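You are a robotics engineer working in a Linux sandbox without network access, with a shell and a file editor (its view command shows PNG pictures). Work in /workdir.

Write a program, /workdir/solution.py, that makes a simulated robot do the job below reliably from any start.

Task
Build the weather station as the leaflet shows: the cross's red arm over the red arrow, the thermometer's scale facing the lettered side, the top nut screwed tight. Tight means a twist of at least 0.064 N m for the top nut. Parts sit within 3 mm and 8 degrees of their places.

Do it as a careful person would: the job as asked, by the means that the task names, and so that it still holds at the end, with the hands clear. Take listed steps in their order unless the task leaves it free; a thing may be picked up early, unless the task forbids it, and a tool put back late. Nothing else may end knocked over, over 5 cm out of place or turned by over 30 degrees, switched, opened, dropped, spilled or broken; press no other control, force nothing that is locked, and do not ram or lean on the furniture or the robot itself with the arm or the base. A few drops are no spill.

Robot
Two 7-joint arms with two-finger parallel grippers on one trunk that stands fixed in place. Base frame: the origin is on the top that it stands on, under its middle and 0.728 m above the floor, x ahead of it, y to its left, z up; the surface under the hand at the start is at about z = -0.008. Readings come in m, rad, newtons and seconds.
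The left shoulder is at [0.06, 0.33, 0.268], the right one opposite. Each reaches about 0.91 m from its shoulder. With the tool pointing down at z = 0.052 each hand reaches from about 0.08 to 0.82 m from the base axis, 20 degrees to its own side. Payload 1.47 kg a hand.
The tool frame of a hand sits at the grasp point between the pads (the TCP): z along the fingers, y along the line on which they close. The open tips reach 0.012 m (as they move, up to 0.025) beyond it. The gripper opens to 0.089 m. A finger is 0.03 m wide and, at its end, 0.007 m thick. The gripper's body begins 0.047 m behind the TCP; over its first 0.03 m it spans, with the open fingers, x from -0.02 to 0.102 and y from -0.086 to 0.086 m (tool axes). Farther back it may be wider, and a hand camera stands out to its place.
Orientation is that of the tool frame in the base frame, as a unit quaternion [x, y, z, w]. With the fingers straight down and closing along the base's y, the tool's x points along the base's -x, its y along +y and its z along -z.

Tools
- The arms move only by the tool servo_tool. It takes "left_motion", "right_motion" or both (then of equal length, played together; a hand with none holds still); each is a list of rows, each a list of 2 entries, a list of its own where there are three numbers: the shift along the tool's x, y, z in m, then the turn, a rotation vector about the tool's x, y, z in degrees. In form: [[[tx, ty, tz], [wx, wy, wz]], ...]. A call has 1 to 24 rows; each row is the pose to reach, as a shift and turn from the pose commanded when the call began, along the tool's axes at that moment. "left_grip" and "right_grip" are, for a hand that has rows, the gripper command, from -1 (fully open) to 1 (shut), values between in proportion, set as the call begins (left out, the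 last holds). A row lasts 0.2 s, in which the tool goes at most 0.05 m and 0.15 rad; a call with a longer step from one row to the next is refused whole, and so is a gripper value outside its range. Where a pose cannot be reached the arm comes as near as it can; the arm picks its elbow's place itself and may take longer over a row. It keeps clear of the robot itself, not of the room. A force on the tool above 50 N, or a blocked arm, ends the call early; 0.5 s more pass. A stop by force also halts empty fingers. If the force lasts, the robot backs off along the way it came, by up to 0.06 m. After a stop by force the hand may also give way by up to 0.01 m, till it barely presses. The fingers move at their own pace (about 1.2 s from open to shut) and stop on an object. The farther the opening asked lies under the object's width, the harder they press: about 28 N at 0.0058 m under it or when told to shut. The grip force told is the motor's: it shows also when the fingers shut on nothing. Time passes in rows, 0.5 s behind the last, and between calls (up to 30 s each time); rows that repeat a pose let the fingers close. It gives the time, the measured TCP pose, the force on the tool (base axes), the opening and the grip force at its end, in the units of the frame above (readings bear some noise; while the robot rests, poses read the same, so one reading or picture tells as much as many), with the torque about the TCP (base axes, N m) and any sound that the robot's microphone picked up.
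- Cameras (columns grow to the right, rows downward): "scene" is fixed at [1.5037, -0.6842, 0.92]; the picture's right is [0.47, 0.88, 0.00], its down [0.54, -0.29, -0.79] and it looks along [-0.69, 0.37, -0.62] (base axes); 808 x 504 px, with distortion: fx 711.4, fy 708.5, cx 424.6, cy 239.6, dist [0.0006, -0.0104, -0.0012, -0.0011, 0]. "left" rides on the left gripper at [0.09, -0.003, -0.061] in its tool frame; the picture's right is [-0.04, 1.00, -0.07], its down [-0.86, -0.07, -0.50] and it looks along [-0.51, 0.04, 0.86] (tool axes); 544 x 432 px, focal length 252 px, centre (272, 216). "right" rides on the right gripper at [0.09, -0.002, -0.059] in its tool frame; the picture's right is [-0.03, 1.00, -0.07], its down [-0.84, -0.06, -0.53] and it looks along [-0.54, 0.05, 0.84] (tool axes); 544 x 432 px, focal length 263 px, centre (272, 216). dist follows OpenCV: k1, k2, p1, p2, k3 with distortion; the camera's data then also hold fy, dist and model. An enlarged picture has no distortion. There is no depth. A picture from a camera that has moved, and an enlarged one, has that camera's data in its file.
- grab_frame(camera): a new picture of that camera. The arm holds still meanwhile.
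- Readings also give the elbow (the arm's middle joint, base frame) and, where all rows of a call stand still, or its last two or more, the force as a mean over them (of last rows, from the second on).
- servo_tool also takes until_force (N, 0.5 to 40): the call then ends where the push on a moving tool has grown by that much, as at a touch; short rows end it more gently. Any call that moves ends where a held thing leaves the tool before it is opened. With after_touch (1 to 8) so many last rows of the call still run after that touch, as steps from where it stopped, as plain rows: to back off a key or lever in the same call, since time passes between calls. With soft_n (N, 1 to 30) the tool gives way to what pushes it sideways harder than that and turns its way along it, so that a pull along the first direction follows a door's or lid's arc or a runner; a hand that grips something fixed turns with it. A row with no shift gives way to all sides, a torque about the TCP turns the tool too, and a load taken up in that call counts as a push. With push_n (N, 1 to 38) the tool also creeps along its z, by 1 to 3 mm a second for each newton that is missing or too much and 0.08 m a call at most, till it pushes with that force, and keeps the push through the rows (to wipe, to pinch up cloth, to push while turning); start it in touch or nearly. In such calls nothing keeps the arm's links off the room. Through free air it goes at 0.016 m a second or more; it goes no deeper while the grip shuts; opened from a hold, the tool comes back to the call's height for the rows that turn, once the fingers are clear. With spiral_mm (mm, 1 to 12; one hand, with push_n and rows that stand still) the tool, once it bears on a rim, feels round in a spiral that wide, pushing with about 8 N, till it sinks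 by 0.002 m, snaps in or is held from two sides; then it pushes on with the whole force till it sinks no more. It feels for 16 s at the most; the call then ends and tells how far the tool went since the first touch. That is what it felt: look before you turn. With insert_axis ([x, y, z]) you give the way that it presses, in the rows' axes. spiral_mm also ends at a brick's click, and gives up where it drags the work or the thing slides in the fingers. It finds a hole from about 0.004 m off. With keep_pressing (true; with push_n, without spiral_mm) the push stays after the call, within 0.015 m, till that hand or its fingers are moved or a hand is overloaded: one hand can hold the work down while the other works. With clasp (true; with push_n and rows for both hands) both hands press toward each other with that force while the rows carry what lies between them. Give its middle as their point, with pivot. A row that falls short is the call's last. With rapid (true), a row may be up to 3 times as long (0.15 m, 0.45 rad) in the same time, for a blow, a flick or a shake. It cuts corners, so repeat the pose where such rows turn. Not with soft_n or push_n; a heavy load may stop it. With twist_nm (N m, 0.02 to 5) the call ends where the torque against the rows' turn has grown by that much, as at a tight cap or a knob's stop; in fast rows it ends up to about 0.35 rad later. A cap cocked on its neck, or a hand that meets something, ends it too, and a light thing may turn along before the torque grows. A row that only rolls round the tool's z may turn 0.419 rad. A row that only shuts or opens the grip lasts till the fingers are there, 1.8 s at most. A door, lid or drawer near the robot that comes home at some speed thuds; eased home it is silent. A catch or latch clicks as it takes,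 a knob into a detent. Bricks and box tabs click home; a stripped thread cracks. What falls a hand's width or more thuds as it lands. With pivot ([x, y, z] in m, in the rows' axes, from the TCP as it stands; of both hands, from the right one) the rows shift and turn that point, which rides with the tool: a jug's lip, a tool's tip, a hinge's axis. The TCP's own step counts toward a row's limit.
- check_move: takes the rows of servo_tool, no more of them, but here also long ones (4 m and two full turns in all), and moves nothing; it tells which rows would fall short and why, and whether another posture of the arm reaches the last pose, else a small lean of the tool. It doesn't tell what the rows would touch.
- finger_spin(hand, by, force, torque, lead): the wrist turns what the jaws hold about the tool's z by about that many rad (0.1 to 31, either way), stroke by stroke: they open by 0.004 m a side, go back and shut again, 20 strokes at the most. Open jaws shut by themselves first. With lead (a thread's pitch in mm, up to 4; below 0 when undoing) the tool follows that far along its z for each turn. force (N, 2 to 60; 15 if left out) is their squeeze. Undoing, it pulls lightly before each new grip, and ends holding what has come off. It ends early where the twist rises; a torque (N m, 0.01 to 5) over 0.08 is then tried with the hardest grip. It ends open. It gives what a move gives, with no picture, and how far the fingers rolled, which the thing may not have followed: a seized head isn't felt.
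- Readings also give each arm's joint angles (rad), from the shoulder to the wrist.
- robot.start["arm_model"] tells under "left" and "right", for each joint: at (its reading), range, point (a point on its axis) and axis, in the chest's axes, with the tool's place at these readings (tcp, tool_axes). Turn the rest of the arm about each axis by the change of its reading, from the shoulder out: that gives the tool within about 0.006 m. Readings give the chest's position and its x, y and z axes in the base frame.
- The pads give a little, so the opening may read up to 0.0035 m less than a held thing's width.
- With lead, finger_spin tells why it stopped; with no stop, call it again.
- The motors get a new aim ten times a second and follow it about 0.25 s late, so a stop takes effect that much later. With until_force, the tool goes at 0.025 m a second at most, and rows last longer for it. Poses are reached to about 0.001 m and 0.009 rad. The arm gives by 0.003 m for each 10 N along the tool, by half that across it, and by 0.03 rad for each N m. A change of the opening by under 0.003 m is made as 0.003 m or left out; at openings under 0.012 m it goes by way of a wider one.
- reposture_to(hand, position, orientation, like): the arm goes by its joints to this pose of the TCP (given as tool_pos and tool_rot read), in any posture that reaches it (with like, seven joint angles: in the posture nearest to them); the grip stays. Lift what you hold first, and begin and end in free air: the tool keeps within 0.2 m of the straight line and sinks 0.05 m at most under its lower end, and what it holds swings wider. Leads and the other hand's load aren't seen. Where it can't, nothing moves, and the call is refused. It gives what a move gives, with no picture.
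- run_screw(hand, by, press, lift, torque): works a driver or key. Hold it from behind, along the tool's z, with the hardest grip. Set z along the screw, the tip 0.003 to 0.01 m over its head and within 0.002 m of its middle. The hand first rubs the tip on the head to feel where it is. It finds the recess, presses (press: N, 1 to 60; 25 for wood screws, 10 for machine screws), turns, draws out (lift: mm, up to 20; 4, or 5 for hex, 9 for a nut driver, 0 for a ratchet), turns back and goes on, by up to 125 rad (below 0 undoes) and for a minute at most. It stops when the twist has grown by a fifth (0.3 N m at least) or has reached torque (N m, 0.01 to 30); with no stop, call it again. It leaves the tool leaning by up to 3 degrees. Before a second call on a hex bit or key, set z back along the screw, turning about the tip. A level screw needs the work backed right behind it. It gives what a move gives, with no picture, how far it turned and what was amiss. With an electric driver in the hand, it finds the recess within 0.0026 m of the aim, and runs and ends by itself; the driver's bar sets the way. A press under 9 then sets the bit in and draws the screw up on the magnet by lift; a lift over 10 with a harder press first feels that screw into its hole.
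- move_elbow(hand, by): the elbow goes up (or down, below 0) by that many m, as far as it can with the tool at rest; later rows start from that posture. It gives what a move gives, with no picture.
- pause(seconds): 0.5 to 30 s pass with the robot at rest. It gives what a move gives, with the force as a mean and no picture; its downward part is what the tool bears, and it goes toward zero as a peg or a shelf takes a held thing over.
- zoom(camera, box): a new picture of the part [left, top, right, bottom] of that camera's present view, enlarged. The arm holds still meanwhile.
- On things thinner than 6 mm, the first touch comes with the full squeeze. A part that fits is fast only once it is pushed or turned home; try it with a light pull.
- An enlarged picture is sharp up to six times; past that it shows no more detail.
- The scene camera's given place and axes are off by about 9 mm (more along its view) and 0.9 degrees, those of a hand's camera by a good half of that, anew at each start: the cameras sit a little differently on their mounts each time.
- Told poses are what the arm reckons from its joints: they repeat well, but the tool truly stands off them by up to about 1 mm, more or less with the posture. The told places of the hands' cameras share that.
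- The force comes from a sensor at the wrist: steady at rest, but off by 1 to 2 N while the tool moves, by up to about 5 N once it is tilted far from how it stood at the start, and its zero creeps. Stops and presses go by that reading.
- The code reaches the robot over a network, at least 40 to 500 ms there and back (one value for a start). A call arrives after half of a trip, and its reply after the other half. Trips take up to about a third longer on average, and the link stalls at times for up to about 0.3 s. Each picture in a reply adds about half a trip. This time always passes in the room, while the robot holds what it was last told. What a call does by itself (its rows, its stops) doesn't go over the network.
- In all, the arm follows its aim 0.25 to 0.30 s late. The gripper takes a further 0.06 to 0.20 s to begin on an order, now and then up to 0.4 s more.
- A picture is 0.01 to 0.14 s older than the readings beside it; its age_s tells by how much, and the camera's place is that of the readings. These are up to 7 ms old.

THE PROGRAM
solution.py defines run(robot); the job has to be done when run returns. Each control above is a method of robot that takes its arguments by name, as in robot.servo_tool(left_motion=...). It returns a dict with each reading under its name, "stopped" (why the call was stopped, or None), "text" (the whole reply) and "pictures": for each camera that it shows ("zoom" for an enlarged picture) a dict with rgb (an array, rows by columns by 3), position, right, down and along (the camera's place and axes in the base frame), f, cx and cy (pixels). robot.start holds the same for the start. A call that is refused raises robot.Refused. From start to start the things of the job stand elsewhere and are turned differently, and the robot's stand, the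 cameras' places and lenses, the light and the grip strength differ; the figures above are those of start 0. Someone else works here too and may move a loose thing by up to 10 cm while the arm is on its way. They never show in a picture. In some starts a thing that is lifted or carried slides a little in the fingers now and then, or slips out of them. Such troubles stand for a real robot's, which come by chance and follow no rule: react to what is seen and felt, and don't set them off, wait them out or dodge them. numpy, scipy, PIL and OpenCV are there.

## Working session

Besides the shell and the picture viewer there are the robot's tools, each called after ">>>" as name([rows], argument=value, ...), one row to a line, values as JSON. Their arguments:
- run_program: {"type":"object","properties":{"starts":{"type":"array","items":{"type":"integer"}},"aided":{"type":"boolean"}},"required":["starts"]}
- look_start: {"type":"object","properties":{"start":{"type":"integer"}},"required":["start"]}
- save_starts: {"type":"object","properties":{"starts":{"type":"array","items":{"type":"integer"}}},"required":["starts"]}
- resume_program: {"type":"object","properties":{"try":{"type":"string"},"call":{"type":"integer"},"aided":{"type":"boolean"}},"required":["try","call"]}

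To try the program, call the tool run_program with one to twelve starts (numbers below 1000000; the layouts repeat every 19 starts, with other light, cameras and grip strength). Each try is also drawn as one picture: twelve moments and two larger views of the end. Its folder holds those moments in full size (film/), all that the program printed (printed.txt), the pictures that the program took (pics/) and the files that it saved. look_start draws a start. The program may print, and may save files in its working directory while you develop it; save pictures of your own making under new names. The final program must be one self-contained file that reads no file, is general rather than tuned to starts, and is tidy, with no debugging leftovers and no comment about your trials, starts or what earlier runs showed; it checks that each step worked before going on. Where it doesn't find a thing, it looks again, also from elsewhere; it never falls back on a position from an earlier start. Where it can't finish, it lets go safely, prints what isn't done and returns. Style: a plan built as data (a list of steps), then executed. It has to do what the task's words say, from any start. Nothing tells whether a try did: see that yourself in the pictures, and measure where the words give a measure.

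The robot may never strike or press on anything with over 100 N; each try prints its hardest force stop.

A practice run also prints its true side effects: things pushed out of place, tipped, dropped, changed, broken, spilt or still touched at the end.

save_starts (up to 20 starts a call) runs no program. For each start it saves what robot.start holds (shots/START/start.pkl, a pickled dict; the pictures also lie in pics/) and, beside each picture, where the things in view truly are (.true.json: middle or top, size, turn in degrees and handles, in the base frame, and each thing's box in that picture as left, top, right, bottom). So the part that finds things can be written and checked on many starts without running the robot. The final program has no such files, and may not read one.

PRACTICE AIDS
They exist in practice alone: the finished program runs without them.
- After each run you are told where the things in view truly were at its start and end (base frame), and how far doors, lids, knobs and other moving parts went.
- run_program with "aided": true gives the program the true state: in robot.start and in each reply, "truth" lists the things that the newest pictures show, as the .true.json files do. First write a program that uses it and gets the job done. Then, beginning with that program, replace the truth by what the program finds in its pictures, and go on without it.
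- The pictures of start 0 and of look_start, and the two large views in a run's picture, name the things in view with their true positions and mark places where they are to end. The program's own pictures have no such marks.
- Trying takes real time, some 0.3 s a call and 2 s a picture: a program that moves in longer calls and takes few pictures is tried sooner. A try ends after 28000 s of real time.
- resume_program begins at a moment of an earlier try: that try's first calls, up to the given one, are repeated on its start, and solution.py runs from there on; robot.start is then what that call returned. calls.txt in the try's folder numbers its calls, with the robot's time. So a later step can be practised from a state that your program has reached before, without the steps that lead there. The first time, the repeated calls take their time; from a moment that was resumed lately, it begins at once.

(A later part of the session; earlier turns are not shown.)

```bash
cd /workdir && cat src/40_arm.py src/50_plan.py
```

```text
# ---------------------------------------------------------------------------
# The arms: gripper geometry, kinematics and moves.
# ---------------------------------------------------------------------------

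FULL_OPENING = 0.0888
AMPLE = 0.04
DOWNWARD = turn(X, 180)
WORK_SWIVEL, REST_SWIVEL = -0.25, -0.55


class Trouble(Exception):
    """Something did not work out; the step can be tried again."""


def tip_reach(opening):
    """How far the finger tips stand beyond the TCP."""
    return np.sqrt(0.055 ** 2 - (opening / 2 - 0.009) ** 2) - 0.030


def gripper_boxes(opening):
    """The gripper's half with y >= 0, as boxes of (x, y, z) ranges in the tool frame."""
    half, tip = opening / 2 / MM, tip_reach(opening) / MM
    return MM * np.array([
        [(-16, 16), (half, half + 7), (tip - 42, tip)],
        [(-8, 8), (half + 7, half + 12), (tip - 42, tip - 8)],
        [(-15, 15), (half, half + 20), (tip - 55, tip - 42)],
        [(-15, 15), (min(half, 20), min(half + 48, 86)), (-80, tip - 55)],
        [(-20, 28), (0, 50), (-80, -47)],
        [(-37, 37), (0, 50), (-160, -80)],
        [(-56, -30), (0, 16), (-120, -80)],
        [(28, 110), (0, 14), (-100, -63)]])


def mirrored(boxes):
    """The corners of each box, and those of its mirror image in y."""
    return [block(*box) * (1, side, 1) for box in boxes for side in (-1, 1)]


@lru_cache(maxsize=None)
def gripper_shape(opening):
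    """The gripper as far as it can stand in a camera's way."""
    return Shape([("", corners / MM) for corners in mirrored(gripper_boxes(opening)[:6])])


@dataclass
class Balls:
    """The links of an arm as far as they stand in a camera's way."""
    balls: np.ndarray

    def hides(self, pose, eye, points, swell=0.0):
        rays, centres = points - eye, apply(pose, self.balls[:, :3]) - eye
        share = np.clip(rays @ centres.T / (rays ** 2).sum(1, keepdims=True), 0, 1)
        return (norm(share[..., None] * rays[:, None] - centres, axis=2) < self.balls[:, 3] + swell).any(1)


def box_gaps(tools, boxes, balls):
    """For each tool pose, the least distance from its boxes, mirrored in y, to the balls (x, y, z, radius)."""
    low, high = boxes[..., 0].min(0) - AMPLE, boxes[..., 1].max(0) + AMPLE
    middles, halves = boxes.mean(2), np.ptp(boxes, axis=2) / 2
    bounds = apply(tools, block((low[0], high[0]), (-high[1], high[1]), (low[2], high[2]))).reshape(-1, 3)
    balls = balls[((balls[:, :3] + balls[:, 3:] > bounds.min(0)) & (balls[:, :3] - balls[:, 3:] < bounds.max(0))).all(1)]
    centres, radii = balls[:, :3].T.copy(), balls[:, 3]
    gaps = np.full(len(tools), AMPLE)
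    for i, tool in enumerate(tools):
        points = tool[:3, :3].T @ (centres - origin(tool)[:, None])
        points[1] = abs(points[1])
        near = ((points + radii > low[:, None]) & (points - radii < high[:, None])).all(0)
        if near.any():
            outside = abs(points[:, None, near] - middles.T[..., None]) - halves.T[..., None]
            distance = np.sqrt((np.maximum(outside, 0) ** 2).sum(0)) + np.minimum(outside.max(0), 0)
            gaps[i] = min(AMPLE, (distance.min(0) - radii[near]).min())
    return gaps


def ball_gaps(links, balls):
    """For each set of link balls, the least distance to the other balls."""
    tall = balls[balls[:, 2] + balls[:, 3] > links[..., 2].min() - 0.11]
    tall = tall[np.unique(np.round(tall / 0.015), axis=0, return_index=True)[1]]
    gaps = cdist(links.reshape(-1, 4)[:, :3], tall[:, :3]) - tall[:, 3]
    return (gaps.min(1).reshape(links.shape[:-1]) - links[..., 3]).min(-1)


def as_balls(points, radius=0.0):
    return np.column_stack([points, np.full(len(points), radius)])


class Link:
    """The robot's controls, with its newest readings."""

    def __init__(self, robot):
        self.robot, self.readings = robot, dict(robot.start)

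    def call(self, control, **arguments):
        try:
            reply = getattr(self.robot, control)(**arguments)
        except self.robot.Refused as refusal:
            raise Trouble(f"{control} was refused: {refusal}") from refusal
        self.readings.update(reply)
        return reply


class Arm:
    def __init__(self, link, side):
        self.link, self.side = link, side
        start = link.readings
        model, chest = start["arm_model"][side], shift(start["chest position"])
        chest[:3, :3] = np.transpose(start["chest axes"])
        self.at, self.limits = np.array(model["at"]), np.array(model["range"])
        self.pivots, self.axes = apply(chest, model["point"]), unit(np.array(model["axis"]) @ chest[:3, :3].T)
        self.model_tool = chest @ shift(model["tcp"])
        self.model_tool[:3, :3] = chest[:3, :3] @ np.transpose(model["tool_axes"])
        self.shoulder = self.pivots[0]
        self.roll_sense = -np.sign(self.axes[6] @ self.model_tool[:3, 2])
        self.rest = self.from_polar((28 * np.sign(self.shoulder[1]), 0.29, 0.42, 0, 0, 0))
        self.column = np.array([(*self.shoulder[:2], z, radius) for z, radius in (
            (0, 0.068), (0.05, 0.052), (0.09, 0.052), (0.13, 0.052), (0.17, 0.056), (0.22, 0.07), (0.268, 0.085))])
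        self.at_rest = np.vstack([self.column + (0, 0, 0, 0.03), self.link_balls(self.postures(self.rest[None], REST_SWIVEL)[0])[0],
                                  as_balls(apply(self.rest, [(0.02, 0, -0.07)]), 0.115)])
        self.camera = Camera(side, start["pictures"][side])
        self.mount = inv(self.tool) @ View.of(self.camera.picture, self.camera).told
        self.board = None
        self.lag = np.eye(4)
        self.load, self.grip, self.held = None, None, None
        self.offers = 0     # how often the load has been offered to its socket with this hold

    @property
    def tool(self):
        pose = shift(self.link.readings[f"{self.side}_tool_pos"])
        pose[:3, :3] = Rotation.from_quat(self.link.readings[f"{self.side}_tool_rot"]).as_matrix()
        return pose

    @property
    def opening(self):
        return self.link.readings[f"{self.side}_grip_width"]

    @property
    def joints(self):
        return np.array(self.link.readings[f"{self.side}_joint angles"])

    def reluctance(self, point):
        """A cost for working at a point with this arm rather than with the other."""
        return 8 * ((point - self.shoulder)[:2] ** 2).sum() + 0.5 * (self.board is None)

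    def chain(self, joints):
        """For a stack of joint angles: the tool poses, and each joint's pivot and axis."""
        pose = np.eye(4)
        pivots, axes = [], []
        for pivot, axis, angle in zip(self.pivots, self.axes, (joints - self.at).T):
            pose = pose @ shift(pivot) @ twist(np.multiply.outer(angle, axis)) @ shift(-pivot)
            pivots.append(apply_one(pose, pivot))
            axes.append(pose[:, :3, :3] @ axis)
        return pose @ self.model_tool, np.stack(pivots, 1), np.stack(axes, 1)

    def nearer(self, joints, tools, free):
        """The joint angles after the least change of the free ones toward the tool poses, and the miss before it."""
        reached, pivots, axes = self.chain(joints)
        error = np.hstack([origin(tools) - origin(reached), 0.3 * rotvec_of(tools @ inv(reached))])
        slopes = np.concatenate([np.cross(axes, origin(reached)[:, None] - pivots), 0.3 * axes], 2) * free[:, None]
        step = np.linalg.solve(slopes @ slopes.swapaxes(1, 2) + 1e-4 * np.eye(7), slopes @ error[..., None])[..., 0]
        return joints + step / np.maximum(1, abs(step).max(1, keepdims=True) / 0.5), norm(error, axis=1)

    def postures(self, tools, swivel=WORK_SWIVEL):
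        """Elbow-up joint angles for a stack of tool poses, with the third joint at the swivel, and their ease:
        how far they are from stretch and joint limits, where 0 is at a limit and 1 is fit for work."""
        polar = self.to_polar(tools)
        joints = np.tile([0, 0.2, 0, 1.6, 0, 1.2, 0], (len(tools), 1))
        joints[:, 0] = np.radians(polar[:, 0]) * np.sign(self.axes[0, 2]) - swivel
        joints[:, 2] = swivel
        joints[:, 6] = np.radians(polar[:, 3]) * self.roll_sense
        for _ in range(12):
            joints, miss = self.nearer(joints, tools, np.arange(7) != 2)
        ease = np.min([(0.645 - norm(self.chain(joints)[1][:, 5] - self.shoulder, axis=1)) / 0.012,
                       self.leeway(joints) / 0.25,
                       (1.6 - abs(joints[:, 4])) / 0.3,
                       (joints[:, 5] + 0.25) / 0.25], axis=0)
        return joints, np.where(miss < 0.002, ease, -1)

    def leeway(self, joints):
        return np.minimum(joints - self.limits[:, 0], self.limits[:, 1] - joints).min(-1)

    def drift(self, joints, tools):
        """The joint angles that the arm picks by itself through the tool poses, from each of a stack of postures."""
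        track = []
        for tool in tools:
            for _ in range(2):
                joints = self.nearer(joints, tool, np.ones(7))[0]
            track.append(joints)
        return np.stack(track, 1)

    def housing(self, joints):
        """The ball round the housing that stands out sideways from the shoulder."""
        outward = self.chain(joints)[2][:, 1] * np.sign(self.axes[0, 2])
        return as_balls(self.shoulder + 0.075 * outward, 0.058)[:, None]

    def link_balls(self, joints):
        """Balls (x, y, z, radius) that fill the cranked upper arm, the forearm and the wrist."""
        tools, pivots, _ = self.chain(joints)
        crank = self.housing(joints)[:, 0, :3] - self.shoulder
        upper_arm, forearm = unit(pivots[:, 2] - self.shoulder), unit(pivots[:, 5] - pivots[:, 3])
        knots = [self.shoulder + 1.2 * crank + 0.03 * upper_arm, self.shoulder + crank + 0.1 * upper_arm,
                 self.shoulder + 0.2 * upper_arm, pivots[:, 2], pivots[:, 3], pivots[:, 3] + 0.14 * forearm,
                 pivots[:, 5], apply_one(tools, (0, 0, -0.247)), apply_one(tools, (0, 0, -0.16))]
        counts, radii = (2, 3, 2, 1, 3, 4, 2, 3), (0.058, 0.058, 0.055, 0.06, 0.06, 0.05, 0.05, 0.042)
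        return np.stack([as_balls(a + share * (b - a), radius)
                         for a, b, count, radius in zip(knots, knots[1:], counts, radii)
                         for share in np.arange(1, count + 1) / count], 1)

    def to_polar(self, tools):
        """Tool poses as bearing and distance from the shoulder, height, roll and two tilts (degrees, m)."""
        offset = origin(tools) - self.shoulder
        bearing = heading(offset)
        local = turn(Z, -bearing) @ tools
        tilts = unit(np.cross(-Z, local[..., :3, 2])) * tilt(local)[..., None]
        roll = heading((twist(-np.radians(tilts)) @ local)[..., :3, 0])
        return np.stack([bearing, norm(offset[..., :2], axis=-1), origin(tools)[..., 2], roll,
                         tilts[..., 0], tilts[..., 1]], -1)

    def from_polar(self, polar):
        bearing, distance, height, roll, *tilts = np.moveaxis(np.asarray(polar, float), -1, 0)
        level = 0 * height
        return (shift(self.shoulder * (1, 1, 0)) @ turn(Z, bearing) @ shift(np.stack([distance, level, height], -1))
                @ twist(np.radians(np.stack([*tilts, level], -1))) @ turn(Z, roll) @ DOWNWARD)

    def swing(self, goal, height, distance):
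        """Poses round the shoulder from the tool's own to the goal, crossing at this height and distance."""
        start, end = self.to_polar(self.tool), self.to_polar(goal)
        start[3] += 360 * np.round((np.degrees(self.joints[6]) * self.roll_sense - start[3]) / 360)
        corners = np.array([start, start, end, end])
        corners[1:3, 1] = np.clip(corners[1:3, 1], 0.22, distance)
        corners[1:3, 2] = np.maximum(corners[1:3, 2], height)
        dense = self.from_polar(np.concatenate([np.linspace(a, b, 200) for a, b in zip(corners, corners[1:])]))
        steps = inv(dense[:-1]) @ dense[1:]
        rows = np.cumsum(np.maximum(norm(origin(steps), axis=1) / 0.03, norm(rotvec_of(steps), axis=1) / 0.11))
        return dense[1 + np.searchsorted(rows, np.linspace(0, rows[-1], int(rows[-1]) + 2)[1:] - 1e-9)]

    def servo(self, poses, opening=None, **options):
        """Takes the tool through the poses, one for each row. Gives the reason for a stop, or None.
        Rows count from the pose last commanded, which the tool misses by a small lag."""
        steps = inv(self.tool @ self.lag) @ np.asarray(poses)
        rows = [[origin(step).tolist(), np.degrees(rotvec_of(step)).tolist()] for step in steps]
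        options[f"{self.side}_motion"] = rows
        if opening is not None:
            options[f"{self.side}_grip"] = float(np.clip(1 - 2 * opening / FULL_OPENING, -1, 1))
        stopped = self.link.call("servo_tool", **options)["stopped"]
        trust = 0 if stopped else 0.8 * ramp(norm(origin(steps[-1])), 0.1, 0)
        self.lag = blend(np.eye(4), inv(self.tool) @ poses[-1], trust)
        return stopped

    def reposture(self, tool, swivel):
        self.link.call("reposture_to", hand=self.side, position=origin(tool).tolist(),
                       orientation=Rotation.from_matrix(tool[:3, :3]).as_quat().tolist(),
                       like=self.postures(tool[None], swivel)[0][0].tolist())

    def swivel_to(self, swivel):
        """Swings the elbow round, in steps so small that the tool stays where it is."""
        tool, now = self.tool, self.joints[2]
        for angle in np.linspace(now, swivel, 1 + int(np.ceil(abs(swivel - now) / 0.35)))[1:]:
            self.reposture(tool, angle)

    def follow(self, poses):
        """Moves through free air, and comes to rest at the last pose."""
        for part in np.array_split(poses, -(-len(poses) // 20)):
            stopped = self.servo([*part, part[-1], part[-1]])
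            if stopped or norm(origin(self.tool) - origin(part[-1])) > 8 * MM:
                raise Trouble(f"the {self.side} arm did not get through: {stopped}")

    def line(self, goal, stride):
        """Poses from the one last commanded straight to the goal, a stride apart at most."""
        start = self.tool @ self.lag
        between = inv(start) @ goal
        count = int(max(norm(origin(between)) / stride, norm(rotvec_of(between)) / 0.1)) + 1
        return blend(start, goal, np.arange(1, count + 1) / count)

    def glide(self, goal, stride=0.02):
        self.follow(self.line(goal, stride))

    def feel(self, goal, force, stride=1.5 * MM):
        """Goes straight for the goal until something pushes back. Tells whether it was stopped."""
        poses = self.line(goal, stride)
        return any(self.servo(part, until_force=force) for part in np.array_split(poses, -(-len(poses) // 24)))

    def approach(self, goal):
        """Goes gently to a goal among things, where nothing should be in the way."""
        if self.feel(goal, 5, 4 * MM) or norm(origin(self.tool) - origin(goal)) > 4 * MM:
            raise Trouble(f"the {self.side} hand was held up")

    def set_opening(self, opening):
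        self.servo([self.tool @ self.lag], opening)

    def holds(self, grip):
        return abs(self.opening - grip.opening(-1)) < 3 * MM and self.link.readings[f"{self.side}_gripper_force"] > 4

    def check_load(self):
        if not self.holds(self.grip):
            raise Trouble(f"the {self.load.name} has left the fingers")


# ---------------------------------------------------------------------------
# The kit and the plan. Lengths are in millimetres and angles in degrees here.
# ---------------------------------------------------------------------------

ANY_WAY = tuple(range(0, 360, 15))
SQUARE = (0, 90, 180, 270)
FROM_ABOVE, ALL_ROUND = range(-60, 61, 10), range(-180, 180, 10)
STEEPEST = 65


def tilt_cost(tools, steepest=STEEPEST):
    return np.where(tilt(tools) < steepest, 0.075 * tilt(tools), np.inf)


@dataclass(frozen=True)
class Grip:
    point: tuple                    # the point of the thing that lies between the pads
    width: float
    depth: float                    # how far the finger tips reach past that point
    headings: tuple = ANY_WAY       # the directions that the tool's x may have on the thing
    offsets: tuple = (0, -8, 8)     # where the point may lie along the pads
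    tilts: range = FROM_ABOVE       # how the tool may be turned about the line on which it closes
    banks: tuple = (0,)             # how the pads may stand aslant to the thing's faces
    squeeze: float = 8              # how far under the width the jaws are told to go
    rolls: bool = False             # the thing can turn about its axis as the pads close
    spare: bool = False             # it serves only to bring the thing within reach or to set it upright

    @property
    def pinch(self):
        return np.multiply(self.point, MM)

    def opening(self, wider):
        return min((self.width + wider) * MM, FULL_OPENING)

    @lru_cache(maxsize=None)
    def grasps(self, shape):
        """Tool poses in the shape's frame, and what each costs for being aslant or off centre."""
        direction, pitch, bank, offset = block(self.headings, self.tilts, self.banks, self.offsets).T
        back = self.depth * MM - tip_reach(self.opening(0))
        tools = (shift(self.pinch) @ turn(Z, direction) @ turn(Y, pitch) @ turn(X, bank) @ DOWNWARD
                 @ shift(np.outer(offset * MM, X) + back * Z))
        costs = 0.1 * abs(bank) + 0.2 * abs(offset)
        boxes = gripper_boxes(self.opening(4 + max(self.banks) % 90 / 2))
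        fits = box_gaps(tools, boxes, as_balls(shape.cloud)) > MM
        return tools[fits], costs[fits]


def spare_grip(*figures, **options):
    return Grip(*figures, tilts=ALL_ROUND, spare=True, **options)


def endwise_grip(length, point=None):
    """The pads close along the thing's z."""
    return Grip(point or (0, 0, length / 2), length, 3, offsets=(0,), tilts=range(1), banks=(90,), spare=True)


@dataclass(frozen=True)
class Spot:
    """The patch that gives a thing away in a picture."""
    colour: str
    point: tuple
    radius: float
    rivals: int = 12                # how many patches of that look may have to be tried


@dataclass(frozen=True, eq=False)
class Kind:
    shape: Shape
    spot: Spot = None
    grips: list = ()                # the first is the best
    period: int = 360               # the turn after which it looks the same; 0 if it is round
    rests: tuple = (0,)             # the turns about its x in which it can lie
    leans: tuple = (0,)             # the leans at which it may be let go on the ground
    play: float = 0.3               # how far it may lean where it stands
    holder: Shape = None            # the block that it comes in
    off_board: tuple = (-200, 80)   # how far outside the work board it is likely to be, at the least and the most

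    @cached_property
    def packed(self):
        """The kind as it comes, in its holder."""
        if self.holder is None:
            return self
        return replace(self, shape=self.shape + self.holder, spot=Spot("amber", (0, 0, 10), 24), rests=(0,))

    def attitudes(self, rest, step):
        """All the ways to be turned in one of its rests, so many degrees apart."""
        return turn(Z, np.arange(0, (self.period or 1) if rest % 180 == 0 else 360, step)) @ turn(X, rest)

    def stances(self, grip, grasps):
        """For each grasp, the most upright pose in which to let go over a spot of level ground, and its cost."""
        angles = np.outer(self.leans, (-1, 1)).reshape(-1, 1)
        axes = unit(np.cross(Z, grasps[:, :3, 2] + 0.001 * grasps[:, :3, 0]))
        poses = turn(axes, angles[:, 0]) @ shift(-self.shape.middle)
        hand = np.vstack(mirrored(gripper_boxes(grip.opening(0))))
        lowest = lowest_point(poses, self.shape.corners)
        fall = np.maximum(lowest - lowest_point(poses @ grasps, hand) + 2.5 * MM, 0)
        falls_free = (fall < 12 * MM) & ((angles == 0) | (apply_one(poses, grip.pinch)[..., 2] > -5 * MM))
        costs = np.where(falls_free, 0.2 * abs(angles) + 0.4 * fall / MM + tilt_cost(poses @ grasps), np.inf)
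        best = costs.argmin(0), np.arange(len(grasps))
        return shift(np.outer((fall - lowest)[best], Z)) @ poses[best], costs[best]


@dataclass(frozen=True)
class Step:
    part: str
    onto: str                       # the thing that takes the part; the figures are in its frame
    seat: tuple                     # where the part's foot ends
    ledges: dict                    # the heights at which its foot may catch on the way in, and its play there
    turns: tuple = ANY_WAY          # how the part may be turned against the base
    slides: bool = False            # it may be let go short of its seat, and slides home
    screwed: bool = False

    @property
    def way(self):
        """The metres from the first ledge to the seat."""
        return (max(self.ledges) - self.seat[2]) * MM

    @property
    def free_way(self):
        """The metres above the seat from which nothing can hold the part up."""
        return (min(self.ledges) - self.seat[2] - 4.5) * MM

    def play(self, height):
        """The metres of play at the ledge that lies nearest to so many metres above the seat."""
        return self.ledges[min(self.ledges, key=lambda ledge: abs(ledge - self.seat[2] - height / MM))] * MM


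FIXTURES = {
    "base": Kind(BASE, Spot("green", (0, 0, 0), 50, 30)),
    "board": Kind(BOARD),
    "leaflet": Kind(LEAFLET, Spot("green", (120, -72, 44), 35), off_board=(0, 220)),
}

ANYWHERE = (0, -5, 5, -10, 10)
FLAT = (0, 30, 50, 65, 180)
CUPS = [spare_grip(tuple(apply_one(turn(Z, angle), (53, -5, 14))), 14, 6, (angle, angle + 180))
        for angle in (0, 120, 240)]
DISCS = [spare_grip(tuple(apply_one(turn(Z, angle), (51.3, 0, 2.5))), 20.2, 4, (angle, angle + 180))
         for angle in SQUARE]
FINS = [spare_grip((x, 0, z), 5, 4, (0, 180), (0,), banks=(-20, 0, 20)) for x, z in ((48, 11), (-56, 15), (-56, 5))]
SPACERS = Kind(SPACER, Spot("black", (0, 0, 8), 9),
               [Grip((0, 0, 12), 18, 5), spare_grip((0, 0, 9), 18, 3, offsets=ANYWHERE), endwise_grip(16)],
               period=0, rests=(0, 90), leans=(0, 20, 90))

# Large things come first, so that they are known when small ones of their colour are sought.
PARTS = {
    "thermometer": Kind(THERMOMETER, Spot("orange", (0, 0, 45), 20),
                        [Grip((0, 0, 79), 8, 11, (0, 180)), Grip((0, 0, 70), 30, 1, (90, 270), (0, -13, 13), ALL_ROUND),
                         Grip((0, 0, 70), 8, 1, (0, 180), (0, -8, 8), ALL_ROUND)],
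                        rests=(0, 90, -90), leans=(0, 90), play=1.5, holder=THERMOMETER_HOLDER),
    "mast": Kind(MAST, Spot("striped", (0, 0, 60), 18, 60),
                 [Grip((0, 0, 130), 8, 25, rolls=True), Grip((0, 0, 100), 8, 3, ANY_WAY, ANYWHERE, ALL_ROUND, rolls=True)],
                 period=90, rests=(0, 95), leans=(0, 95), play=1.5, holder=MAST_HOLDER),
    "funnel": Kind(FUNNEL, Spot("blue", (0, 0, 22), 25),
                   [Grip((0, 0, 26), 54.8, 7, tilts=ALL_ROUND, squeeze=6), spare_grip((0, 0, 3), 32.8, 3)],
                   period=0, rests=(0, 58, 180), leans=(0, 20, 58, 95, 180)),
    "rotor": Kind(ROTOR, Spot("yellow", (0, 0, 12), 12),
                  [Grip((0, 0, 12), 24, 6, tuple(range(0, 360, 60)), (-12, -9, -6, 6, 9, 12), rolls=True), *CUPS],
                  period=120, rests=(0, 180), leans=FLAT),
    "vane": Kind(VANE, Spot("red", (0, 0, 10), 12),
                 [Grip((0, 0, 11), 24, 5, (-15, 0, 15, 165, 180, 195), rolls=True), *FINS,
                  spare_grip((0, 0, 15.5), 24, 3, (90, 270), (-13, 13)),
                  endwise_grip(16), *[endwise_grip(4.5, (x, 0, 7.7)) for x in (-27, 28)]],
                 rests=(0, 90, -90, 180), leans=FLAT),
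    "cross": Kind(CROSS, Spot("red", (0, 48, 4), 9), [Grip((0, 0, 13), 26, 4, SQUARE, (0, -6, 6)), *DISCS],
                  rests=(0, 180), leans=FLAT),
    "tube": Kind(TUBE, Spot("striped", (0, 0, 42), 20),
                 [Grip((0, 0, 63), 40, 13, squeeze=6), *[spare_grip((0, 0, z), 40, 6, squeeze=6) for z in (15, 55)],
                  endwise_grip(75)],
                 period=0, rests=(0, 90, 180), leans=(0, 90, 180)),
    "nut": Kind(NUT, Spot("blue", (0, 0, 10), 13),
                [Grip((0, 0, 10), 25.5, 5, offsets=(0,)), spare_grip((0, 0, 8), 25.5, 3, offsets=ANYWHERE),
                 endwise_grip(16)],
                period=30, rests=(0, 90, 180), leans=(0, 20, 90, 180)),
    "lower spacer": SPACERS,
    "upper spacer": SPACERS,
}

ROD = {150: 1.2, 142.5: 0.5}

# The base's y points along the red arrow. So does the cross's red arm, and the thermometer's scale is on its -y.
# The cross is set a trifle against the way in which the nut will drag it.
PLAN = [
    Step("mast", "base", (0, 0, -18), {0: 0.7}, SQUARE),
    Step("cross", "mast", (0, 0, 60), {150: 2.5, 76: 0.7}, (1.5,), slides=True),
    Step("lower spacer", "mast", (0, 0, 76), ROD, slides=True),
    Step("vane", "mast", (0, 0, 92), ROD, slides=True),
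    Step("upper spacer", "mast", (0, 0, 108), ROD, slides=True),
    Step("rotor", "mast", (0, 0, 124), ROD, slides=True),
    Step("nut", "mast", (0, 0, 142), {150: 1}, screwed=True),
    Step("tube", "base", (-105, 0, -18), {0: 0.6}),
    Step("funnel", "tube", (0, 0, 65), {75: 0.6}),
    Step("thermometer", "base", (105, 0, -18), {0: 0.55}, (0,)),
]

NUT_TORQUE = 0.1    # N m
THREAD_PITCH = 1.25
```

```bash
cd /workdir && cat src/60_site.py
```

```text
# ---------------------------------------------------------------------------
# The site: where things are believed to be, and where an arm has room among them.
# ---------------------------------------------------------------------------

BASE_HEIGHT, BOARD_HEIGHT = 28 * MM, 9 * MM
TRUNK = np.array([(0, 0, 0.02, 0.065), (-0.02, 0, 0.09, 0.07)] + [(-0.01, 0, z, 0.04) for z in np.arange(0.15, 0.9, 0.04)])
STANDOFF, HOVER = 0.08, 0.03
LET_GO = 12     # the millimetres by which the jaws open to let go
PLACE_TOLERANCE, TURN_TOLERANCE = 3 * MM, 7
SWAY = 0.02     # how far a thing that stands in the base may lean, in rad
GLIMPSED, SEEN, SURE = 0.36, 0.62, 0.8


@dataclass(eq=False)
class Thing:
    name: str
    kind: Kind
    pose: np.ndarray = None
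    lost_at: np.ndarray = None
    fitted: bool = False
    poor_grasps: list = field(default_factory=list)

    @property
    def shape(self):
        return self.kind.shape

    @property
    def middle(self):
        return apply_one(self.pose, self.shape.middle)

    @property
    def corners(self):
        return apply(self.pose, self.shape.corners)

    def lose(self):
        self.lost_at, self.pose = self.middle, None


@dataclass
class Transfer:
    arm: Arm
    grip: Grip
    grasp: np.ndarray
    opening: float
    cost: float


class Site:
    def __init__(self, arms):
        self.arms = arms
        self.things = {name: Thing(name, kind) for name, kind in {**FIXTURES, **PARTS}.items()}
        self.daring = 0     # from 0 to 1: how much of their safety margins the arms give up

    @property
    def base(self):
        return self.things["base"].pose

    @property
    def centre(self):
        """The point of the board under the middle of the base."""
        return origin(self.base) - BASE_HEIGHT * Z

    def holder(self, thing):
        return self.things.get(f"{thing.name} holder")

    def note(self, thing, pose):
        """Takes a thing as found. Where a thing is first found, there is also its holder."""
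        thing.pose = pose
        if thing.kind.holder and not self.holder(thing):
            holder = Thing(f"{thing.name} holder", Kind(thing.kind.holder), pose)
            self.things[holder.name] = holder

    def known(self, *but):
        return [thing for thing in self.things.values() if thing.pose is not None and thing not in but]

    def bodies(self, *but):
        return [(thing.shape, thing.pose) for thing in self.known(self.things["board"], *but)]

    def outside(self, name, points):
        """How far points lie outside the footprint of the base or the board; below 0 inside."""
        shape, pose = self.things[name].shape, self.things[name].pose
        local = apply(inv(pose), np.reshape(points, (-1, 3))) - shape.middle
        return (abs(local) - np.ptp(shape.corners, axis=0) / 2)[:, :2].max(1).reshape(np.shape(points)[:-1])

    def ground(self, points, margin=0.0):
        """The height of the base, the board or the table under each point."""
        return (origin(self.base)[2] - BASE_HEIGHT * (self.outside("base", points) > margin)
                - BOARD_HEIGHT * (self.outside("board", points) > margin))

    def floor(self, points):
        """The height that a hand keeps above: that of the ground, plus the tallest thing not yet found."""
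        missing = [np.ptp(thing.shape.corners[:, 2]) for thing in self.things.values() if thing.pose is None]
        return self.ground(points, 2 * MM) + max(missing, default=0)

    def rebase(self, board):
        """Moves all beliefs along with the board to its better known pose. Gives that move."""
        move = board @ inv(self.things["board"].pose)
        for thing in self.known():
            thing.pose = move @ thing.pose
        return move

    def obstacles(self, arm, *but):
        clouds = [as_balls(apply(thing.pose, thing.shape.cloud), 7 * MM * (thing.name == "leaflet"))
                  for thing in self.known(self.things["board"], *but)]
        return np.vstack([TRUNK, *clouds] + [other.at_rest for other in self.arms if other is not arm])

    def gap(self, arm, poses, boxes, balls):
        """For each pose of some boxes that an arm carries, their distance to the balls, its column and the floor."""
        corners = apply(poses, np.vstack(mirrored(boxes)))
        return np.minimum(box_gaps(poses, boxes, np.vstack([balls, arm.column])),
                          (corners[..., 2] - self.floor(corners)).min(1))

    def room(self, arm, tools, opening, balls, least_ease=-1):
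        """For each tool pose: the arm's ease, the gap round the gripper and the gap round the links."""
        joints, ease = arm.postures(tools)
        hand_gap, link_gap = np.zeros((2, len(tools)))
        live = ease >= least_ease
        if live.any():
            hand_gap[live] = self.gap(arm, tools[live], gripper_boxes(opening), balls)
            link_gap[live] = ball_gaps(arm.link_balls(joints[live]), balls)
        return ease, hand_gap, link_gap

    def effort(self, arm, stations, opening, balls):
        """What it costs to pass through the stations (stacks of tool poses); infinite where it is not safe."""
        cost = np.zeros(len(stations[0]))
        for tools in stations:
            live = np.isfinite(cost)
            if live.any():
                ease, hand_gap, link_gap = self.room(arm, tools[live], opening, balls, 1 - self.daring / 2)
                strain = 2 * ramp(ease, 4, 1) ** 2 + 4 * ramp(hand_gap, 5 * MM, MM) + 4 * ramp(link_gap, 0.04, 0)
                safe = (hand_gap > (1.5 - 1.4 * self.daring) * MM) & (link_gap > -8 * MM * self.daring)
                cost[live] = np.where(safe, np.maximum(cost[live], strain), np.inf)
        return cost

    def pick_effort(self, arm, thing, grasps, opening):
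        tools = thing.pose @ grasps
        stations = [tools, tools @ shift(-STANDOFF * Z), tools @ shift(-0.025 * Z), shift(0.05 * Z) @ tools]
        cost = self.effort(arm, stations, opening, self.obstacles(arm))
        for poor in thing.poor_grasps:
            cost += 3 * (abs(tools[:, :3, 1] @ poor[:3, 1]) > 0.9) * (norm(origin(tools - poor), axis=1) < 0.03)
        for i in np.flatnonzero(np.isfinite(cost)):
            cost[i] += 4 * self.hidden_share(thing, stations[1][i] @ arm.mount)
        return cost

    def put_effort(self, arm, thing, grip, grasp, goals, rise):
        tools = goals @ grasp
        stations = [tools, shift(rise * Z) @ tools, shift(0.025 * Z) @ tools]
        return self.effort(arm, stations, grip.opening(LET_GO), self.obstacles(arm, thing))

    def hidden_share(self, thing, eye):
        points = apply(thing.pose, thing.shape.skin[::50])
        near = [other for other in self.known(thing, self.things["board"])
                if norm(other.middle - thing.middle) < other.shape.radius + 0.12]
        return np.mean(np.any([other.shape.hides(other.pose, origin(eye), points) for other in near], axis=0))

    def plan_transfer(self, thing, goals, goal_costs, rise, stances):
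        """The cheapest transfer that takes the thing to one of the goals, or None.
        stances(grip, grasps) tells for each grasp how the thing ends at a goal, and what that costs."""
        groups = []
        for grip in thing.kind.grips:
            grasps, costs = grip.grasps(thing.shape)
            ends, end_costs = stances(grip, grasps)
            costs = np.round(costs + end_costs + tilt_cost(thing.pose @ grasps)) + 6 * (grip != thing.kind.grips[0])
            groups += [(cost, grip, grasps[costs == cost], ends[costs == cost]) for cost in np.unique(costs)]
        best, least = None, np.inf
        arms = sorted(self.arms, key=lambda arm: arm.reluctance(thing.middle))
        for (cost, grip, grasps, ends), arm, narrow in itertools.product(ranked(groups)[::-1], arms, (0, 1)):
            cost += narrow + arm.reluctance(thing.middle)
            if cost >= least:
                continue
            opening = grip.opening(10 if narrow else 18)
            costs = cost + self.pick_effort(arm, thing, grasps, opening)
            for i in np.argsort(costs)[:2 if len(goals) > 20 else 8]:
                if costs[i] < least:
                    put_costs = goal_costs + self.put_effort(arm, thing, grip, ends[i] @ grasps[i], goals, rise)
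                    if (total := costs[i] + put_costs.min()) < least:
                        best, least = Transfer(arm, grip, grasps[i], opening, total), total - 0.3
        return best

    def plan_fitting(self, step):
        """A transfer of the step's part straight to its seat."""
        thing = self.things[step.part]
        steepest = 1 if step.screwed else min(35 + lean(thing.pose) / 4 + 30 * self.daring, STEEPEST)

        def stances(grip, grasps):
            return shift(0 * origin(grasps)), tilt_cost(grasps, 0 if grip.spare else steepest)

        seats, lifts, costs = self.ways_in(step)
        return self.plan_transfer(thing, shift(np.outer(lifts, Z)) @ seats, costs, step.way + HOVER, stances)

    def plan_relay(self, thing):
        """A transfer of the thing to a free place, where it ends as nearly upright as it can."""
        return self.plan_transfer(thing, *self.free_places(thing), 0.05, thing.kind.stances)

    def plan_drag(self, arm, thing):
        """A tool pose in which the shut finger tips bear on the thing, and one to draw it free to; or None."""
        balls, skin = self.obstacles(arm, thing), apply(thing.pose, thing.shape.skin)
        walls = KDTree(balls[balls[:, 2] > skin[:, 2].min() + 3 * MM, :3])

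        def crowding(pull):
            gaps = np.array([walls.query(skin + share * pull)[0].min() for share in (0.1, 0.25, 0.5, 0.75, 1)])
            return (ramp(gaps, 0.06, 0) ** 3).sum() + arm.reluctance(thing.middle + pull) ** 2 / 10

        tops = skin[thing.shape.normal @ thing.pose[2, :3] > 0.9]
        direction, pitch, bank = block(range(0, 360, 30), (0, -25, -50), (0, -25, 25, -50, 50)).T
        attitudes = turn(Z, direction) @ turn(Y, pitch) @ turn(X, bank) @ DOWNWARD
        bearing = np.sign(attitudes[:, 2, :3].round(2)) * (-14 * MM, -6 * MM, 0) + tip_reach(0) * Z
        tools = (shift(tops[::len(tops) // 8 + 1, None]) @ attitudes @ shift(-bearing)).reshape(-1, 4, 4)
        costs = tilt_cost(tools) + 50 * norm(apply_one(tools, tip_reach(0) * Z) - thing.middle, axis=1)
        costs += self.effort(arm, [shift(6 * MM * Z) @ tools @ shift(-back * Z) for back in (0, 0.03, STANDOFF)],
                             0, self.obstacles(arm))
        tools = tools[np.argsort(costs)[:min(np.isfinite(costs).sum(), 60)]]
        for pull in sorted(apply_one(turn(Z, ANY_WAY), 0.06 * X), key=crowding)[:8]:
            clear = np.isfinite(self.effort(arm, [shift(share * pull) @ tools for share in (0.3, 0.6, 1)], 0, balls))
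            if clear.any():
                return tools[clear][0], shift(pull) @ tools[clear][0]
        return None

    def ways_down(self, arm):
        """Tool poses in which to leave the arm's load on the ground, best first.
        A thing that cannot yet be set upright is laid so that it is best to take next."""
        thing, grasp = arm.load, inv(arm.held)
        places, costs = self.free_places(thing)
        places = places @ thing.kind.stances(arm.grip, grasp[None])[0]
        costs += self.put_effort(arm, thing, arm.grip, grasp, places, 0.05)
        costs += 100 * ramp(self.elbow_room(thing, apply(places, thing.shape.cloud)).min(1), 0.02, 0)
        order = np.argsort(costs)[:min(np.isfinite(costs).sum(), 36)]
        for i in order[lean(places[order]) > 70]:
            later = self.plan_relay(replace(thing, pose=places[i]))
            costs[i] += later.cost if later else 100
        return places[sorted(order, key=costs.item)] @ grasp

    def ways_in(self, step):
        """The poses in which the step's part may end, the heights above them to let go at, and the costs."""
        socket = self.things[step.onto].pose
        turns, lifts = block(step.turns, (0, 4, 8, 11) if step.slides else (0,)).T
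        seats = socket @ shift(np.multiply(step.seat, MM)) @ turn(Z, turns + heading(self.base[:3, 0]) - heading(socket[:3, 0]))
        return seats, lifts * MM, 0.1 * lifts

    def in_place(self, step):
        """Whether the step's part is believed to sit as it should."""
        thing, seat = self.things[step.part], self.ways_in(step)[0][0]
        off = apply_one(thing.pose - seat, thing.shape.middle * Z)
        sway = SWAY * (thing.middle - origin(self.base))[2]
        turned = abs(heading((inv(seat) @ thing.pose)[:3, 0])) if len(step.turns) == 1 else 0
        return (max(norm(off[:2]) - sway, abs(off[2])) < PLACE_TOLERANCE
                and max(lean(thing.pose), turned) < TURN_TOLERANCE)

    def move_base(self, pose):
        """Moves the beliefs about the base and all that is built on it."""
        move = pose @ inv(self.base)
        for thing in self.known():
            if thing.fitted or thing.name == "base":
                thing.pose = move @ thing.pose

    def neighbours(self, thing):
        """The loose things and holders that stand within a finger's reach of this one."""
        return [other for other in self.known(thing) if other.name not in FIXTURES and not other.fitted
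                and norm((apply(other.pose, other.shape.cloud) - thing.middle)[:, :2], axis=1).min() < 0.06]

    def way_out(self, thing):
        """How far a thing has to go straight up to be free of what it stands in or on."""
        tops = [other.corners[:, 2].max() for other in self.known(thing)
                if norm((origin(other.pose) - origin(thing.pose))[:2]) < 0.02]
        return max([0.04] + [top - thing.corners[:, 2].min() + 0.02 for top in tops])

    def elbow_room(self, thing, points):
        """For each point on the board, the level distance to the other things and to a little past the board's edge."""
        taken = np.vstack([apply(other.pose, other.shape.cloud) for other in self.known(thing, self.things["board"])])
        return np.minimum(KDTree(taken[:, :2]).query(points[..., :2])[0], 0.02 - self.outside("board", points))

    def free_places(self, thing):
        """Poses on bare board from which an arm can go on to the base, and their costs."""
        grid = apply(self.base, block(np.arange(-0.36, 0.37, 0.02), np.arange(-0.15, 0.12, 0.02), [-BASE_HEIGHT]))
        space = self.elbow_room(thing, grid)
        reach = np.min([np.maximum(abs(norm((grid - arm.shoulder)[:, :2], axis=1) - 0.48),
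                                   norm((origin(self.base) - arm.shoulder)[:2]) - 0.52) for arm in self.arms], axis=0)
        costs = 3 * ramp(space - thing.shape.radius, 0.07, -0.02) + 3 * norm(grid - origin(self.base), axis=1)
        costs[(space < 0.02 + norm(thing.shape.corners[:, :2], axis=1).max()) | (reach > 0.17)] = np.inf
        chosen = []
        for i in np.argsort(costs):
            if np.isfinite(costs[i]) and len(chosen) < 5 and all(norm(grid[i] - grid[j]) > 0.08 for j in chosen):
                chosen.append(i)
        turns = turn(Z, np.arange(0, 360, 30))
        return (shift(grid[chosen])[:, None] @ turns).reshape(-1, 4, 4), np.repeat(costs[chosen], len(turns))

    def lookouts(self, arm, point, distance):
        """Tool poses in free air from which the arm's camera looks at the point, from this far or farther."""
        direction, pitch, bank = block(range(0, 360, 30), (0, -20, 20), (0, -15, 15)).T
        for farther in (0, 0.06, 0.12, 0.2, 0.3):
            slant = 1 + 4 * farther
            tools = (shift(point) @ turn(Z, direction) @ DOWNWARD @ turn(Y, slant * pitch) @ turn(X, slant * bank)
                     @ shift(-apply_one(arm.mount, (distance + farther) * unit(np.array([0, -0.15, 1])))))
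            ease, hand_gap, link_gap = self.room(arm, tools, FULL_OPENING, self.obstacles(arm), 2)
            tools = tools[(ease >= 2) & (np.minimum(hand_gap, link_gap) >= 0.035)]
            if len(tools) >= 8:
                return tools
        raise Trouble(f"the {arm.side} arm has no place to look from")

    def varied_lookouts(self, arm, point, count, feature):
        """Some lookouts whose cameras differ as much as they can in a feature, in the order of the wrist's roll."""
        tools = self.lookouts(arm, point, 0.28)
        clear = [not any(shape.hides(pose, eye, point[None]) for shape, pose in self.bodies())
                 for eye in origin(tools @ arm.mount)]
        tools = tools[clear] if sum(clear) >= 8 else tools
        apart = cdist(*[feature(tools @ arm.mount).reshape(len(tools), -1)] * 2)
        chosen = [apart.sum(1).argmin()]
        while len(chosen) < count:
            chosen.append(apart[chosen].min(0).argmax())
        return sorted(tools[chosen], key=lambda tool: arm.to_polar(tool)[3])

    def best_lookout(self, arm, thing):
        tools = self.lookouts(arm, thing.middle, 0.2 + thing.shape.radius)
        polar = arm.to_polar(tools)
        costs = 0.01 * norm(polar[:, 4:], axis=1) + 0.002 * abs(polar[:, 3] - arm.to_polar(arm.tool)[3])
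        return tools[np.argmin(costs + [4 * self.hidden_share(thing, tool @ arm.mount) for tool in tools])]

    def route(self, arm, goal):
        """The lowest way for the tool to the goal that keeps well clear of everything, or None."""
        balls = self.obstacles(arm, arm.load)

        def gaps(tools):
            _, hand, links = self.room(arm, tools, arm.opening, balls)
            if arm.load:
                x, y, z = arm.load.shape.corners.T
                box = np.array([[(x.min(), x.max()), (0, abs(y).max()), (z.min(), z.max())]])
                hand = np.minimum(hand, self.gap(arm, tools @ arm.held, box, balls))
            return hand, links

        ends = np.array([arm.tool, goal])
        hand_ends, link_ends = gaps(ends)
        farthest = arm.to_polar(ends)[:, 1].max()
        best, least = None, 0.012 + 0.02 * self.daring
        for height in np.arange(origin(ends)[:, 2].min(), 0.52, 0.035):
            for distance in [1] + [d for d in (0.58, 0.45) if d < farthest]:
                path = arm.swing(goal, height, distance)
                if arm.postures(path)[1][len(path) // 8:].min() <= 0:
                    continue
                hand_gap, link_gap = gaps(path)
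                away = 0.15 * cdist(origin(path), origin(ends))
                lack = max((np.minimum((hand_ends + away).min(1) - 3 * MM, 0.025) - hand_gap).max(),
                           (np.minimum((link_ends + away).min(1) - 3 * MM, 0.03) - link_gap).max())
                if lack <= 0:
                    return path
                if lack < least and min(3 * hand_gap.min(), link_gap.min()) > -8 * MM * self.daring:
                    best, least = path, lack
        return best

    def swivel_for(self, arm, path):
        """The swivel of the elbow to set out with, so that the shoulder and the links stay clear along a path."""
        swivels = np.array([arm.joints[2], 0.3, 0, -0.3, -0.6, -0.9, -1.2])
        starts, ease = arm.postures(np.tile(arm.tool, (len(swivels), 1, 1)), swivels)
        starts[0], ease[0] = arm.joints, 1
        tracks = arm.drift(starts, path)
        joints = tracks.reshape(-1, 7)
        gaps = ball_gaps(np.hstack([arm.link_balls(joints), arm.housing(joints)]), self.obstacles(arm, arm.load))
        strain = 400 * np.maximum(0.008 - gaps, 0) + 4 * ramp(arm.leeway(joints), 0.15, -0.1)
        costs = strain.reshape(tracks.shape[:2]).max(1) + (tracks[:, -1, 2] - WORK_SWIVEL) ** 2 + 0.7 * (swivels != swivels[0])
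        return swivels[np.where(ease > 0, costs, np.inf).argmin()]

    def laid(self, shape, pose, point, view):
        """The pose moved along the sight of one of the shape's points until it stands on the ground."""
        pixel, attitude = view.project(apply_one(pose, point)), shift(-origin(pose)) @ pose
        above = apply_one(attitude, point)[2] - lowest_point(attitude, shape.corners)
        for _ in range(2):
            level = 0 if self.base is None else self.ground(apply_one(pose, shape.middle * Z))
            if shape is BASE and self.base is not None:
                level = self.centre[2]
            pose = shift(view.lands(pixel, level + above) - apply_one(attitude, point)) @ attitude
        return pose

    def search(self, thing, view, centre, extent):
        """Looks through a view for the thing, within the extent of the centre.
        Gives (agreement, pose) for each likely place, best first."""
        kind = thing.kind if self.holder(thing) else thing.kind.packed
        shape, bodies = kind.shape, self.bodies(thing)
        colour, anchor, radius = kind.spot.colour, np.multiply(kind.spot.point, MM), kind.spot.radius * MM

        def astray(points):
            outside = 0 * points[..., 0] if self.base is None else self.outside("board", points)
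            return abs(outside - np.clip(outside, *np.multiply(kind.off_board, MM)))

        def examine(spot, rest):
            guesses = shift(spot) @ kind.attitudes(rest, 4) @ shift(-anchor)
            turning = len(guesses) > 1
            grain = max(shape.radius / 32 * turning, 0.7 * MM)
            score, pose = lock_on(shape, [self.laid(shape, guess, anchor, view) for guess in guesses],
                                  view, bodies, 1.6 * radius, grain)
            if score < GLIMPSED:
                return 0, pose
            pose = refine(shape, self.laid(shape, pose, shape.middle, view), [view], bodies,
                          (0.01, 0.01, 0.0005, 0.3, 0.3, 5 * turning), (3 * grain, 1.5 * grain, max(grain / 2, MM)))
            middle = apply_one(pose, shape.middle)
            if not view.shows(middle[None], bodies)[0] or view.shows(apply(pose, shape.skin), bodies).mean() < 0.5:
                return 0, pose
            return agreement(shape, pose, view, bodies) - 0.03 * (rest != 0) - 0.5 * astray(middle), pose

        height = centre[2] + anchor[2] - shape.corners[:, 2].min()
        spots = blobs(view, colour, radius, height, centre, extent)
        if thing.name in PARTS:
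            raised = view.lands(view.project(spots), height + BASE_HEIGHT)
            on_base = np.flatnonzero(self.outside("base", raised) < 0)
            spots = np.insert(spots, on_base, raised[on_base], axis=0)
        spots = spots[view.shows(spots, bodies) & (astray(spots) < 0.17)]
        found = []
        for spot in spots[np.argsort(astray(spots) > 0, kind="stable")][:kind.spot.rivals]:
            found.append(ranked(examine(spot, rest) for rest in kind.rests)[0])
            if found[-1][0] > SURE and not shape.clear:
                break
        return ranked(item for item in found if item[0] > GLIMPSED)
```

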